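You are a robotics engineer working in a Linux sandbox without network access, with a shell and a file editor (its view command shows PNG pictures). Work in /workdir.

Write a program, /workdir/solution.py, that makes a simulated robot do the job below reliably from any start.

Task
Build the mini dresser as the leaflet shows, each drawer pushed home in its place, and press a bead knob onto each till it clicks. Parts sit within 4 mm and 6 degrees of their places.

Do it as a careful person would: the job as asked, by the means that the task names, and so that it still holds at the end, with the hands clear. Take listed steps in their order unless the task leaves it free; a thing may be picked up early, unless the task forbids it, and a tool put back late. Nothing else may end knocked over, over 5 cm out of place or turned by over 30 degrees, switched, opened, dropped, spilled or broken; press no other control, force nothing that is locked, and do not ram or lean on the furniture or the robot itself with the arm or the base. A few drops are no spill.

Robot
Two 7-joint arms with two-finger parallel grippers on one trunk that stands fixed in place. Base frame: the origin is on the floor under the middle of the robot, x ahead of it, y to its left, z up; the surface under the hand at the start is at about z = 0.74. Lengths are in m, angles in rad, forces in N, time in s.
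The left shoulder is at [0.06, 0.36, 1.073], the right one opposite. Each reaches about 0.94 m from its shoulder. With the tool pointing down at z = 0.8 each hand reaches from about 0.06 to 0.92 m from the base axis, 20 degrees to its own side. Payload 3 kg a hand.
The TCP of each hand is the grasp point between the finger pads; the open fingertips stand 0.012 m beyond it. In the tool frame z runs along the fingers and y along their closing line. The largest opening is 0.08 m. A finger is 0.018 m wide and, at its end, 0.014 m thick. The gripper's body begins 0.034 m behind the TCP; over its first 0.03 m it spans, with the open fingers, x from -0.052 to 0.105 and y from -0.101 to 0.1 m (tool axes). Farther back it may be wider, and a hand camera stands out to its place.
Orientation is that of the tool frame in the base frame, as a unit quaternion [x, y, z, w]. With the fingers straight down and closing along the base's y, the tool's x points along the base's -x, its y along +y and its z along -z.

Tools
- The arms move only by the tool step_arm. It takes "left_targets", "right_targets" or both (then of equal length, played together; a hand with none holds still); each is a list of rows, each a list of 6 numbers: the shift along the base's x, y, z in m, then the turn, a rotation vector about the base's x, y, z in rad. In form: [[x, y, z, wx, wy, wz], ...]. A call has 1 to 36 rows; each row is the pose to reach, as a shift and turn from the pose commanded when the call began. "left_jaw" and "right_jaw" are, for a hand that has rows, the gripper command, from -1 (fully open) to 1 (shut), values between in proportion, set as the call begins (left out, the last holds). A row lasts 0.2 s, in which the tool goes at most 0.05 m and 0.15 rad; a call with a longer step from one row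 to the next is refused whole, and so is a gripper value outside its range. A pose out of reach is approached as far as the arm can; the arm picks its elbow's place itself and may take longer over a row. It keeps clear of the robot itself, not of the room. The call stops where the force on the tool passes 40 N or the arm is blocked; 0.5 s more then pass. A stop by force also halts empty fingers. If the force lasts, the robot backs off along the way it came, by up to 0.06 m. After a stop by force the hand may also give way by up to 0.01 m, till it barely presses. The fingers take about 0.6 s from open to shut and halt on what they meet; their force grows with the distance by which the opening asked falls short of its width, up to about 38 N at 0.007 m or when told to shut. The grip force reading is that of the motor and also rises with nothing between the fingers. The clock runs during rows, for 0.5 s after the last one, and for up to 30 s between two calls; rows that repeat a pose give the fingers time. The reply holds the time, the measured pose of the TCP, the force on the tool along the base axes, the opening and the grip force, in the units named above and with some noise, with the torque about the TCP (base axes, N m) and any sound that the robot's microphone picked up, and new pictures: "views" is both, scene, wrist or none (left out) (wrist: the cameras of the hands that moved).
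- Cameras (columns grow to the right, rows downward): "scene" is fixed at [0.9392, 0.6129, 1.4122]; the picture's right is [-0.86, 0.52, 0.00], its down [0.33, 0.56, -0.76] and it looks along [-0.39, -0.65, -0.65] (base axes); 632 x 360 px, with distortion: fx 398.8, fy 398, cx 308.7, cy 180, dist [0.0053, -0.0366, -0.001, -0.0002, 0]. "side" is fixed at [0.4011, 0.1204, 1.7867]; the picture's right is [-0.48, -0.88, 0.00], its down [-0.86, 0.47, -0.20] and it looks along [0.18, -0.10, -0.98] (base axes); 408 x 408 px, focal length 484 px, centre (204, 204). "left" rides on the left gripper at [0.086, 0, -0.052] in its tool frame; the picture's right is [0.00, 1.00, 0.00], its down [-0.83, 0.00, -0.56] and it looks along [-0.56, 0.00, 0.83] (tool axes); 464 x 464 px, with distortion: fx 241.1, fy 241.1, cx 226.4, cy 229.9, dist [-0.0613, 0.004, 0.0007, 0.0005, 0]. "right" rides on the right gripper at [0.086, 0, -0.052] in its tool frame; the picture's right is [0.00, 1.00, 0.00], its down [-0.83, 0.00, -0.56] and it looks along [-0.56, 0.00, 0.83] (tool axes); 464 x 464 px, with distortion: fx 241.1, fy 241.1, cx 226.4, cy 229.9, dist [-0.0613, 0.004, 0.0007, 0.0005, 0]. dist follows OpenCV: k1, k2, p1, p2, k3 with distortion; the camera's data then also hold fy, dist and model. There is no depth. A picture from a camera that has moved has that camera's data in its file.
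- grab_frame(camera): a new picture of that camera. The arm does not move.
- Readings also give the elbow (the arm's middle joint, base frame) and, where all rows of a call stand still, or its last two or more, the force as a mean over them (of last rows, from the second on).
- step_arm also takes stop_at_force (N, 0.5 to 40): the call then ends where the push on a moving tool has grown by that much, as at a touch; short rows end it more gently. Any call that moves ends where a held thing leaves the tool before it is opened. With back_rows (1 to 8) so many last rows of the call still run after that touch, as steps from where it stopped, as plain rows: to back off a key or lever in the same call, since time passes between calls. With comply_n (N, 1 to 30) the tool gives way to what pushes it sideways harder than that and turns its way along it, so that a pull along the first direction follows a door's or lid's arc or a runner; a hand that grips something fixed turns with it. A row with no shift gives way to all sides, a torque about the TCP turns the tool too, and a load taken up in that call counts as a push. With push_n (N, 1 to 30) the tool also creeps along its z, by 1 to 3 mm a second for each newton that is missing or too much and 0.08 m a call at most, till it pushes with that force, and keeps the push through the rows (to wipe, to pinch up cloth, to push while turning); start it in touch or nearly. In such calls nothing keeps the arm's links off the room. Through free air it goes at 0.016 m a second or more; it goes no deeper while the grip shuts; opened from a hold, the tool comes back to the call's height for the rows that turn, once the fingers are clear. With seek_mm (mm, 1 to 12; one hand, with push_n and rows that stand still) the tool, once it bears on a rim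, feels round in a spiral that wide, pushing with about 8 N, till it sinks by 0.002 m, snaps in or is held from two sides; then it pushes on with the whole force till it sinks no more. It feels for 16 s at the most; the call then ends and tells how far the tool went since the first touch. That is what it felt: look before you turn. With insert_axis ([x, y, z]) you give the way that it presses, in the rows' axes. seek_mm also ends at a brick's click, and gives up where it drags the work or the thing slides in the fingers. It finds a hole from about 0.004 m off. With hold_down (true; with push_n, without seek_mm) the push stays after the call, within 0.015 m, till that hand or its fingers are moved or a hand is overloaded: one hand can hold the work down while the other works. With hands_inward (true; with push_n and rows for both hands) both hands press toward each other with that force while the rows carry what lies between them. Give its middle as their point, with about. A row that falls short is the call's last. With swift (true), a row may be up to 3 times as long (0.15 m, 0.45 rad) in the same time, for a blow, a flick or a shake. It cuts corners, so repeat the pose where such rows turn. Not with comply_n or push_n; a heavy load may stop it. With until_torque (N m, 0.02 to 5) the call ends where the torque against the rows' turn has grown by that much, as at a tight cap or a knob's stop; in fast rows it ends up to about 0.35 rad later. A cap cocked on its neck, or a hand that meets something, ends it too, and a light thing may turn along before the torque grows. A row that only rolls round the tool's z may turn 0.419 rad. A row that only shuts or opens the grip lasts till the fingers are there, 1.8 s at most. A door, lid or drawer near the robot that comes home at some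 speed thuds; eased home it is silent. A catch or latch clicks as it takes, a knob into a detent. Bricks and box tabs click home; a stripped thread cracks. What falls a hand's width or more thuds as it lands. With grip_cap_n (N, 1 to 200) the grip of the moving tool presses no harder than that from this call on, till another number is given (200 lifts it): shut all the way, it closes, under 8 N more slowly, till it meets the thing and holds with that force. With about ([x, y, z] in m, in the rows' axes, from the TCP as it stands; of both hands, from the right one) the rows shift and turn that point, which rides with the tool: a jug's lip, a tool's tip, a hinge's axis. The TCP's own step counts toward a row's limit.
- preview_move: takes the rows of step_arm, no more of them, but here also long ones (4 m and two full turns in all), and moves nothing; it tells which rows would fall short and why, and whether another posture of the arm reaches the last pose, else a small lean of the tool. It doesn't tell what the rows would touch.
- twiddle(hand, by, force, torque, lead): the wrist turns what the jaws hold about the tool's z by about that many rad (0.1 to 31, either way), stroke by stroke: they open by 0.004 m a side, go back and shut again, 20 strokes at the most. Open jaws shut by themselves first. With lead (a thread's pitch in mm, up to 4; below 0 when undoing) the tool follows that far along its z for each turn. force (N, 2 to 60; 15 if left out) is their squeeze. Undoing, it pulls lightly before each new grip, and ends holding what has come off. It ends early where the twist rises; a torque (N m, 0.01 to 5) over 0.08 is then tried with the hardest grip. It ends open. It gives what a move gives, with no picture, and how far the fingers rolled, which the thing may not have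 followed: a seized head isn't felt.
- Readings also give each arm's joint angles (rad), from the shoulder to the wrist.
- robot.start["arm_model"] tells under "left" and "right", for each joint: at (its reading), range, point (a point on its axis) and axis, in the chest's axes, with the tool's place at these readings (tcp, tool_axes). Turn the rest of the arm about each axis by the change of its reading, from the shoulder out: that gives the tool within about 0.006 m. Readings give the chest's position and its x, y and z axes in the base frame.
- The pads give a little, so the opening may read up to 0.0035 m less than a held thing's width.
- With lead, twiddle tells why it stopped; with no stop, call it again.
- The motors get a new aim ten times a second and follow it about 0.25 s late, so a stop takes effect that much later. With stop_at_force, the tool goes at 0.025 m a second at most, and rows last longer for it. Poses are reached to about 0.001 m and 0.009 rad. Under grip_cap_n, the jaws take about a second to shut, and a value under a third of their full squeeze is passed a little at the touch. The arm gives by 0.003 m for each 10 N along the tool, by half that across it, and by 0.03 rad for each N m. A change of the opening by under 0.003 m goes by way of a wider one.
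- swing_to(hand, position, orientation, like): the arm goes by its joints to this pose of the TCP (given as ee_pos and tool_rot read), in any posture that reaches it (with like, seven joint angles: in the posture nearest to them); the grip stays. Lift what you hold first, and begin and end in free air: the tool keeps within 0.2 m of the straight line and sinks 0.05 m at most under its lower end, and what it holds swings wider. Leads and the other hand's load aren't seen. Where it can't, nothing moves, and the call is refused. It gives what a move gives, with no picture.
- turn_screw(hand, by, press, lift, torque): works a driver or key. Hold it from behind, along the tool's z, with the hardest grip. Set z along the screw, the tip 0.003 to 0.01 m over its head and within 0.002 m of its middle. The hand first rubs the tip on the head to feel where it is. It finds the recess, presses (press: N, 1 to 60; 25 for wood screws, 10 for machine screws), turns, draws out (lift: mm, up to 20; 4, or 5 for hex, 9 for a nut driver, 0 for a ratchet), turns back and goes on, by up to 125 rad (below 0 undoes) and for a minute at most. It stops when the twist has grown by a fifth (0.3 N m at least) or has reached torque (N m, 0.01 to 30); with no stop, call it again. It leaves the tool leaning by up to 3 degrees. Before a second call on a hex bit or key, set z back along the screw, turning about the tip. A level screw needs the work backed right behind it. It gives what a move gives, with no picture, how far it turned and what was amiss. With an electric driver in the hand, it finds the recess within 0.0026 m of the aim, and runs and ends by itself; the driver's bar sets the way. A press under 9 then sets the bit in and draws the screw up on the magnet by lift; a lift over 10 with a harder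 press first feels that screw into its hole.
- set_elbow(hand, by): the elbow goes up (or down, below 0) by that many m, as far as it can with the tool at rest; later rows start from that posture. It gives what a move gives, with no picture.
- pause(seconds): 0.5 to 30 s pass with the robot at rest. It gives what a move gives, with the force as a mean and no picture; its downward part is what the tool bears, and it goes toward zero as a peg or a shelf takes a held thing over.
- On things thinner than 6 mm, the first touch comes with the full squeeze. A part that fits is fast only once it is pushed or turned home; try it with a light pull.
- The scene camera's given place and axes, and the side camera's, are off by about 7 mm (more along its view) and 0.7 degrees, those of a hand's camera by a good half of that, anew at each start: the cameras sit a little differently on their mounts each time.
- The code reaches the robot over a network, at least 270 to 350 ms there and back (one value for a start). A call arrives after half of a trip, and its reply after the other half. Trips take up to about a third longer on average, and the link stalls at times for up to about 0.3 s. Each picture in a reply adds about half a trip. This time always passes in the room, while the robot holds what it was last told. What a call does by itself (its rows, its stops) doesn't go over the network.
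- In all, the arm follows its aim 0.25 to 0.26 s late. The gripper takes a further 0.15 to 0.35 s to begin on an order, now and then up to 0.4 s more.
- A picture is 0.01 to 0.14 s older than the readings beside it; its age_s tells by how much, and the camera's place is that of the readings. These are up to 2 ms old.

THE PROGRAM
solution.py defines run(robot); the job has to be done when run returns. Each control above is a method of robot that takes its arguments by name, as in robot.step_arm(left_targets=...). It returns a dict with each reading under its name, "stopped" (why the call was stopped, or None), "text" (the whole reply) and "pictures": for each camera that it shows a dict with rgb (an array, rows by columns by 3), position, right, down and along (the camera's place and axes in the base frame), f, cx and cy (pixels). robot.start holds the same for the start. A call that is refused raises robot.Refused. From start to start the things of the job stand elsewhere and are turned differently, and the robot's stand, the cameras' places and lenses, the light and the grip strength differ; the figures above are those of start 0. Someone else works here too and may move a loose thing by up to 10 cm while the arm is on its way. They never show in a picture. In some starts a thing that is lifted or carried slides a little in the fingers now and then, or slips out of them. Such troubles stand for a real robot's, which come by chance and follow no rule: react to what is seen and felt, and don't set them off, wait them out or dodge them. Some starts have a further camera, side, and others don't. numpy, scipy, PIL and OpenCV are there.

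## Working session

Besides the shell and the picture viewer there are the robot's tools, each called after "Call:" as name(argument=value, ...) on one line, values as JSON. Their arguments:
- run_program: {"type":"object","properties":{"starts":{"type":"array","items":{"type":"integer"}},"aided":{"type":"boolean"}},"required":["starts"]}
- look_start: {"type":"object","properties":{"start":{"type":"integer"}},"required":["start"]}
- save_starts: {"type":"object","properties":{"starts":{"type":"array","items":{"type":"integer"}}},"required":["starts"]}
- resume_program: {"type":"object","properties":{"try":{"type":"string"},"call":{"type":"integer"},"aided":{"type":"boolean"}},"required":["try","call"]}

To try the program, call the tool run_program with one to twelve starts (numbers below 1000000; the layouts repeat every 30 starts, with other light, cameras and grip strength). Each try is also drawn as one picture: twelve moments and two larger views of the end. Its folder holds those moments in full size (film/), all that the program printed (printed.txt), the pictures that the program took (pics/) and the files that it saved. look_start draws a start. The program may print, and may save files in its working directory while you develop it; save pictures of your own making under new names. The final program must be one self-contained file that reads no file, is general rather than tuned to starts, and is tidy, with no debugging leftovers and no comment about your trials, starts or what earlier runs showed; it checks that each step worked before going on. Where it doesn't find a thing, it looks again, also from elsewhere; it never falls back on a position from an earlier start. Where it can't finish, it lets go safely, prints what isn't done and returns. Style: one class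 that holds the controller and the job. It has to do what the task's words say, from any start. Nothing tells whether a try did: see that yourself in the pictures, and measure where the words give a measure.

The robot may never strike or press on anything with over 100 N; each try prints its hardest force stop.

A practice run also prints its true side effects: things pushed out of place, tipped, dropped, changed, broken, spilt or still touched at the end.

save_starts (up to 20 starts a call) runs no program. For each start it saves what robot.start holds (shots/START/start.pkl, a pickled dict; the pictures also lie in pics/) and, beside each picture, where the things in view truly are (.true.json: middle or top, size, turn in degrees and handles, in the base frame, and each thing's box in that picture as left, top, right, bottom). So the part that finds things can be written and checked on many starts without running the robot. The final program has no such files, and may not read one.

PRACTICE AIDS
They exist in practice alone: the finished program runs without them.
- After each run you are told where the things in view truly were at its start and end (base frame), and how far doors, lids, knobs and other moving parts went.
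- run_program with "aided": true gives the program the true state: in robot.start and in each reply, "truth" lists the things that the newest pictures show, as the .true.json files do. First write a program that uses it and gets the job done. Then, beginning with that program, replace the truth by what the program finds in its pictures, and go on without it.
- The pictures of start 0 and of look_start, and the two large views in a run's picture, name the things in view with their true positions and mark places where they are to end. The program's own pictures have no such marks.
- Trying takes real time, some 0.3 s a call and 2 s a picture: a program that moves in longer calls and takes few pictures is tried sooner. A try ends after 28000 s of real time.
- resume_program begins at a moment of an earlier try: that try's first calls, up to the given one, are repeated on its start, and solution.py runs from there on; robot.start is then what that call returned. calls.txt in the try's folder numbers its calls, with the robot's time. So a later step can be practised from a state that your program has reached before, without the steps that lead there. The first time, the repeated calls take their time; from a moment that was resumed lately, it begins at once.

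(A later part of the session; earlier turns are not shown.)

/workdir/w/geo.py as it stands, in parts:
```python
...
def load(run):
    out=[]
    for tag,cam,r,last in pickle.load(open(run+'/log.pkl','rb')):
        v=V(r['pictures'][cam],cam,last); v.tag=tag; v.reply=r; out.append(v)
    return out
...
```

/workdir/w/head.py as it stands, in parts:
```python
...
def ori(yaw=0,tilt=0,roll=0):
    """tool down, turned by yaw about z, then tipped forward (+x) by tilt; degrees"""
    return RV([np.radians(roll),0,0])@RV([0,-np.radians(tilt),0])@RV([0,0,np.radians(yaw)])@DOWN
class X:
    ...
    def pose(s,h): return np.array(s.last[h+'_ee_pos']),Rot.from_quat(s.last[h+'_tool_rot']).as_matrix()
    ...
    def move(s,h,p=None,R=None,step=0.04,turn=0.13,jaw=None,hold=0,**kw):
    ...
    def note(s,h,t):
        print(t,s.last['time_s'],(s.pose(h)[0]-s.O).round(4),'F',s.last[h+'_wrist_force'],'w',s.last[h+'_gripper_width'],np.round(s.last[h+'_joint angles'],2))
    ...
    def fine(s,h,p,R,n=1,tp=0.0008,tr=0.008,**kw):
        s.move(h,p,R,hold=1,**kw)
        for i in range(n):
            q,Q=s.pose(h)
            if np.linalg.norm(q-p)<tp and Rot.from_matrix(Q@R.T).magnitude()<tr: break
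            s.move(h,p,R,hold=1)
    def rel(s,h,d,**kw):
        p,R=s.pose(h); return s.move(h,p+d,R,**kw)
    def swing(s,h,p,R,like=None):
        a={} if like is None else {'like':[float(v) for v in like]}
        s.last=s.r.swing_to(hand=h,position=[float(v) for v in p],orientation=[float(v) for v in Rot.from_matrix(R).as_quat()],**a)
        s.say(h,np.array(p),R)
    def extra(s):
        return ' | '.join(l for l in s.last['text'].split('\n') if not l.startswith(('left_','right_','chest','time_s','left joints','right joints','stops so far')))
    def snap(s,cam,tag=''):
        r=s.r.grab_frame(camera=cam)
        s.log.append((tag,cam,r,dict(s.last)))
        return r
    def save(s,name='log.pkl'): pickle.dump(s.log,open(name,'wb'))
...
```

View /workdir/w/b.png

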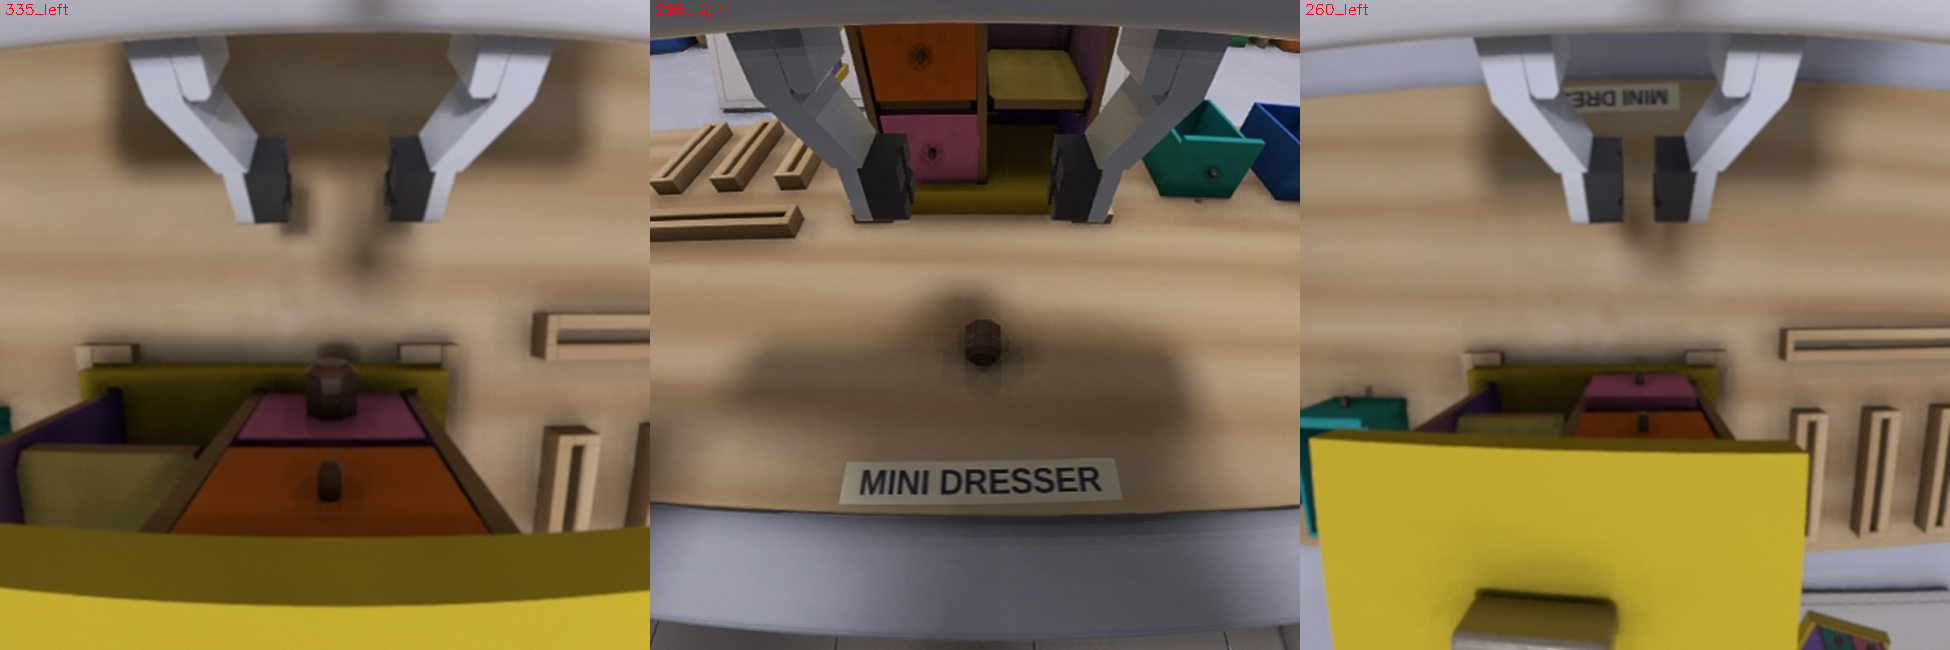

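```bash
cd /workdir; cp w/proto.py w/proto4.py; cat > w/proto.py <<'EOF'
L='left'; Rr='right'
F40=ori(-179.9,40); LIKE=[0.3,0.6,0.4,2.1,-1.8,0.6,-0.9]
def run(robot):
    x=X(robot); T=robot.start['truth']
    b=[t for t in T if 'wide' in t['name']][0]; x.O=np.array([b['centre'][0]+0.065,b['centre'][1]-0.19,0]); print('O',x.O)
    x.top=[t for t in T if 'dresser top' in t['name']][0]
    try: go(x,x.O)
    finally: x.save()
def st(x,*n,cam='scene',near=True):
    r=x.r.grab_frame(camera=cam) if cam=='scene' else x.snap(cam,'st'); out=[]
    for t in r['truth']:
        c=np.array(t['centre'])-x.O
        if any(k in t['name'] for k in n) and (abs(c[1])<0.1 or not near): out.append('%s %s %d/%d'%(t['name'].split()[-1][:3],(c*1e3).round().astype(int),t['yaw'],t['tilt']))
    print('     ',' | '.join(out))
def panel(x,src,dst,R):
    x.move(L,np.r_[src[:2],0.93],R,jaw=0.35)
    x.move(L,src+0.035*Z,R)
    x.fine(L,src,R)
    x.move(L,jaw=1,hold=3); x.note(L,'grip')
    x.rel(L,0.02*Z,step=0.01)
    x.move(L,src+0.14*Z,R)
    x.move(L,np.r_[dst[:2],src[2]+0.14],R)
    x.move(L,np.r_[dst[:2],src[2]+0.05],R)
    x.fine(L,np.r_[dst[:2],src[2]+0.022],R); st(x,'panel',cam=L)
    x.rel(L,-0.025*Z,step=0.003,stop_at_force=6); x.note(L,'down')
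    x.move(L,jaw=0.35,hold=3)
    x.rel(L,0.07*Z); st(x,'panel',cam=L)
def shelf(x,src,y,R):
    O=x.O
    x.move(L,np.r_[src[:2],0.92],R,jaw=-1)
    x.move(L,src+0.03*Z,R)
    x.fine(L,src,R)
    x.move(L,jaw=1,hold=4); x.note(L,'grip')
    x.move(L,np.r_[src[:2],0.93],R)
    z=src[2]+0.053+0.003
    x.move(L,O+[-0.145,y,0.93],R)
    x.fine(L,O+[-0.132,y,z],R); st(x,'shelf',cam=L)
    x.move(L,O+[-0.065,y,z],R,step=0.005,stop_at_force=6)
    x.move(L,O+[-0.065,y,z-0.002],R); x.note(L,'set')
    x.move(L,jaw=-0.7,hold=3)
    x.move(L,O+[-0.095,y,z],R)
    R=ori(0,22)
    x.fine(L,O+[-0.09,y,0.820],R,jaw=0.75)
    x.move(L,O+[-0.062,y,0.820],R,step=0.005)
    x.move(L,O+[-0.0585,y,0.820],R,step=0.002); x.note(L,'home')
    x.move(L,O+[-0.11,y,0.84],R); st(x,'shelf','wide',cam=L)
    x.move(L,O+[-0.13,y,0.93],R)
def top(x,O):
    src=np.r_[x.top['centre'][:2],0.774]; a=(x.top['yaw']+90+180)%360-180
    fin=0 if -200<a<60 else -179.9
    a=(a+fin+200)%360-200
    x.move(L,src+0.19*Z,ori(a/2),jaw=-0.7); R=ori(a)
    x.move(L,src+0.19*Z,R); st(x,'top',cam=L,near=False); x.move(L,src+0.04*Z,R); x.fine(L,src,R)
    x.move(L,jaw=1,hold=4); x.note(L,'grip')
    x.move(L,src+0.16*Z,R); x.move(L,src+0.16*Z,ori((a+fin)/2)); R=ori(fin); x.move(L,src+0.16*Z,R)
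    x.move(L,O+[0,0,0.92],R); x.fine(L,O+[0,0,0.897],R); st(x,'panel','top',cam=L)
    x.rel(L,-0.016*Z,step=0.0015,stop_at_force=4); x.note(L,'down')
    x.move(L,jaw=-0.5,hold=3); x.rel(L,0.05*Z); st(x,'top','wide')
    x.move(L,O+[-0.15,0.1,0.98],ori(-60))
def stage(x,O,src,dst,jaw):
    R=ori(0)
    x.move(Rr,np.r_[src[:2],0.87],R,jaw=jaw); st(x,'drawer' if jaw<0 else 'bead',cam=Rr,near=False); x.move(Rr,src+0.02*Z,R); x.move(Rr,src+0.004*Z,R,step=0.01); x.move(Rr,src,R)
    x.move(Rr,jaw=1,hold=4); x.note(Rr,'grip')
    x.move(Rr,np.r_[src[:2],0.84],R)
    x.move(Rr,np.r_[dst[0],src[1],0.84],R)
    x.move(Rr,np.r_[dst[:2],0.84],R); x.move(Rr,dst+0.005*Z,R,step=0.02)
    x.rel(Rr,-0.009*Z,step=0.002,stop_at_force=4)
    x.move(Rr,jaw=jaw,hold=3); x.rel(Rr,0.08*Z); st(x,'drawer','bead',cam=Rr)
    x.move(Rr,O+[-0.15,-0.3,0.95],R)
def drawer(x,O,sx,sy,y,z):
    S=O+[-0.16,0,0]
    stage(x,O,O+[sx,sy,0.773],S+[0,0,0.773],-1)
    g=S+[-0.035,0,0.773]
    x.move(L,g+[-0.02,0,0.12],F40,jaw=-1)
    x.move(L,g+[-0.015,0,0.03],F40); x.fine(L,g,F40); x.move(L,jaw=1,hold=4); x.note(L,'grip')
    h=z+0.025+0.0015
    x.move(L,np.r_[g[:2],h],F40)
    x.fine(L,O+[-0.142,y,h],F40); st(x,'drawer',cam=L)
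    x.move(L,O+[-0.063,y,h],F40,step=0.005,stop_at_force=6); x.note(L,'in')
    x.move(L,jaw=-0.7,hold=3); x.move(L,O+[-0.088,y,h],F40)
    x.move(L,O+[-0.087,y,z+0.0245],F40,jaw=0.6,hold=3)
    x.fine(L,O+[-0.067,y,z+0.0245],F40,step=0.005)
    x.move(L,jaw=1,hold=3); x.move(L,jaw=0.8,hold=3)
    x.move(L,O+[-0.0595,y,z+0.0245],F40,step=0.001,stop_at_force=2.5); x.note(L,'home')
    x.move(L,O+[-0.13,y,0.87],F40); st(x,'drawer','top','wide',cam=L)
    x.move(L,O+[-0.15,0.2,0.92],F40)
def bead(x,O,sx,y,z):
    S=O+[-0.16,0,0]
    stage(x,O,O+[sx+0.002,-0.335,0.7625],S+[0.002,0,0.7625],0)
    g=S+[-0.007,0,0.7645]
    x.move(L,g+[-0.03,0,0.08],F40,jaw=0)
    x.move(L,g+[0,0,0.02],F40); x.move(L,g+[0,0,0.003],F40,step=0.01); x.move(L,g,F40); x.move(L,jaw=1,hold=4); x.note(L,'grip')
    h=z+0.021+0.008
    x.move(L,np.r_[g[:2],h],F40)
    x.move(L,O+[-0.085,y,h],F40)
    x.fine(L,O+[-0.072,y,h],F40); st(x,'bead',cam=L)
    x.move(L,O+[-0.063,y,h],F40,step=0.002,stop_at_force=2.5)
    for i in range(8):
        x.last=x.r.step_arm(left_targets=[[0.001,0,0,0,0,0]]*4)
        F=x.last['left_wrist_force']; e=x.extra()
        print('   ',((x.pose(L)[0]-x.O)*1e3).round(1),F,e[:100])
        if F[0]<-7 or 'snap' in e: break
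    st(x,'top','wide','plinth','bead')
    x.move(L,jaw=0.3,hold=3); x.move(L,O+[-0.12,y,h+0.01],F40); st(x,'top','bead',cam=L)
    x.move(L,O+[-0.15,0.2,0.92],F40)
def go(x,O):
    x.move(Rr,O+[-0.15,-0.35,1.0])
    x.move(L,O+[-0.065,0.22,1.0],ori(45))
    panel(x,O+[-0.065,0.22,0.844],O+[0.0415,0.03,0],ori(90,0,-20))
    x.move(L,O+[0.0,0.1,1.0],ori(45))
    R=ori(0,20)
    for ys,yd in((0.143,-0.0605),(0.19,0),(0.237,0.0605)):
        panel(x,O+[0.015,ys,0.844],O+[-0.015,yd,0],R)
    t=6 if O[0]<0.56 else 12
    x.move(L,O+[-0.13,0.1,0.95],ori(0,t))
    shelf(x,O+[-0.11-0.0375,0.335,0.7635],-0.03025,ori(0,t))
    shelf(x,O+[0.015-0.0375,0.335,0.7635],0.03025,ori(0,15))
    top(x,O)
    x.swing(L,O+[-0.17,0.15,0.98],F40,LIKE)
    x.move(L,O+[-0.15,0.2,0.92],F40)
    drawer(x,O,-0.117,-0.245,0.03025,0.766)
    drawer(x,O,0.008,-0.155,-0.03025,0.766)
    drawer(x,O,-0.117,-0.155,0.03025,0.815)
    drawer(x,O,0.008,-0.245,-0.03025,0.815)
    for sx,y,z in((-0.153,0.03025,0.766),(-0.093,-0.03025,0.766),(-0.033,0.03025,0.815),(0.027,-0.03025,0.815)): bead(x,O,sx,y,z)
EOF
cat w/head.py w/proto.py > solution.py; python - <<'EOF'
import json
for s in range(30):
    T={t['name']:t for c in('scene','side') for t in json.load(open(f'shots/{s}/pics/000_{c}.true.json'))['things']}
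    w=T['wide panel']['centre']; O=(w[0]+.065,w[1]-.19); t=T['dresser top']
    print(s,'O %.3f %.3f'%O,'top %.3f %.3f'%(t['centre'][0]-O[0],t['centre'][1]-O[1]),t['yaw'],end=' | ' if s%3<2 else '\n')
EOF
```

```text
0 O 0.685 -0.005 top -0.175 -0.028 -176.0 | 1 O 0.585 0.045 top -0.176 0.143 -91.0 | 2 O 0.535 0.045 top -0.197 0.080 87.0
3 O 0.735 0.045 top -0.163 0.025 -27.0 | 4 O 0.585 0.095 top -0.170 -0.020 -162.0 | 5 O 0.535 0.095 top -0.150 0.164 87.0
6 O 0.635 0.095 top -0.211 0.167 91.0 | 7 O 0.535 0.095 top -0.163 0.200 75.0 | 8 O 0.735 0.095 top -0.151 0.093 -87.0
9 O 0.585 -0.005 top -0.151 0.057 -96.0 | 10 O 0.585 0.095 top -0.160 -0.003 -20.0 | 11 O 0.735 0.095 top -0.190 0.134 78.0
12 O 0.635 0.095 top -0.172 0.115 143.0 | 13 O 0.585 -0.055 top -0.163 0.190 -90.0 | 14 O 0.585 -0.005 top -0.163 0.190 -90.0
15 O 0.685 0.045 top -0.160 -0.010 119.0 | 16 O 0.585 0.095 top -0.170 0.151 -129.0 | 17 O 0.685 0.045 top -0.176 0.146 31.0
18 O 0.635 0.045 top -0.163 0.190 -90.0 | 19 O 0.535 0.045 top -0.163 0.190 -90.0 | 20 O 0.635 0.095 top -0.176 0.159 -146.0
21 O 0.735 -0.055 top -0.184 0.206 -103.0 | 22 O 0.535 0.045 top -0.124 -0.029 -94.0 | 23 O 0.685 0.045 top -0.193 0.206 -81.0
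24 O 0.735 0.045 top -0.163 0.190 -90.0 | 25 O 0.535 0.095 top -0.183 0.131 -170.0 | 26 O 0.585 -0.055 top -0.172 0.124 12.0
27 O 0.735 0.045 top -0.196 0.097 -98.0 | 28 O 0.585 0.045 top -0.151 0.069 -75.0 | 29 O 0.535 0.095 top -0.186 0.107 -109.0
```

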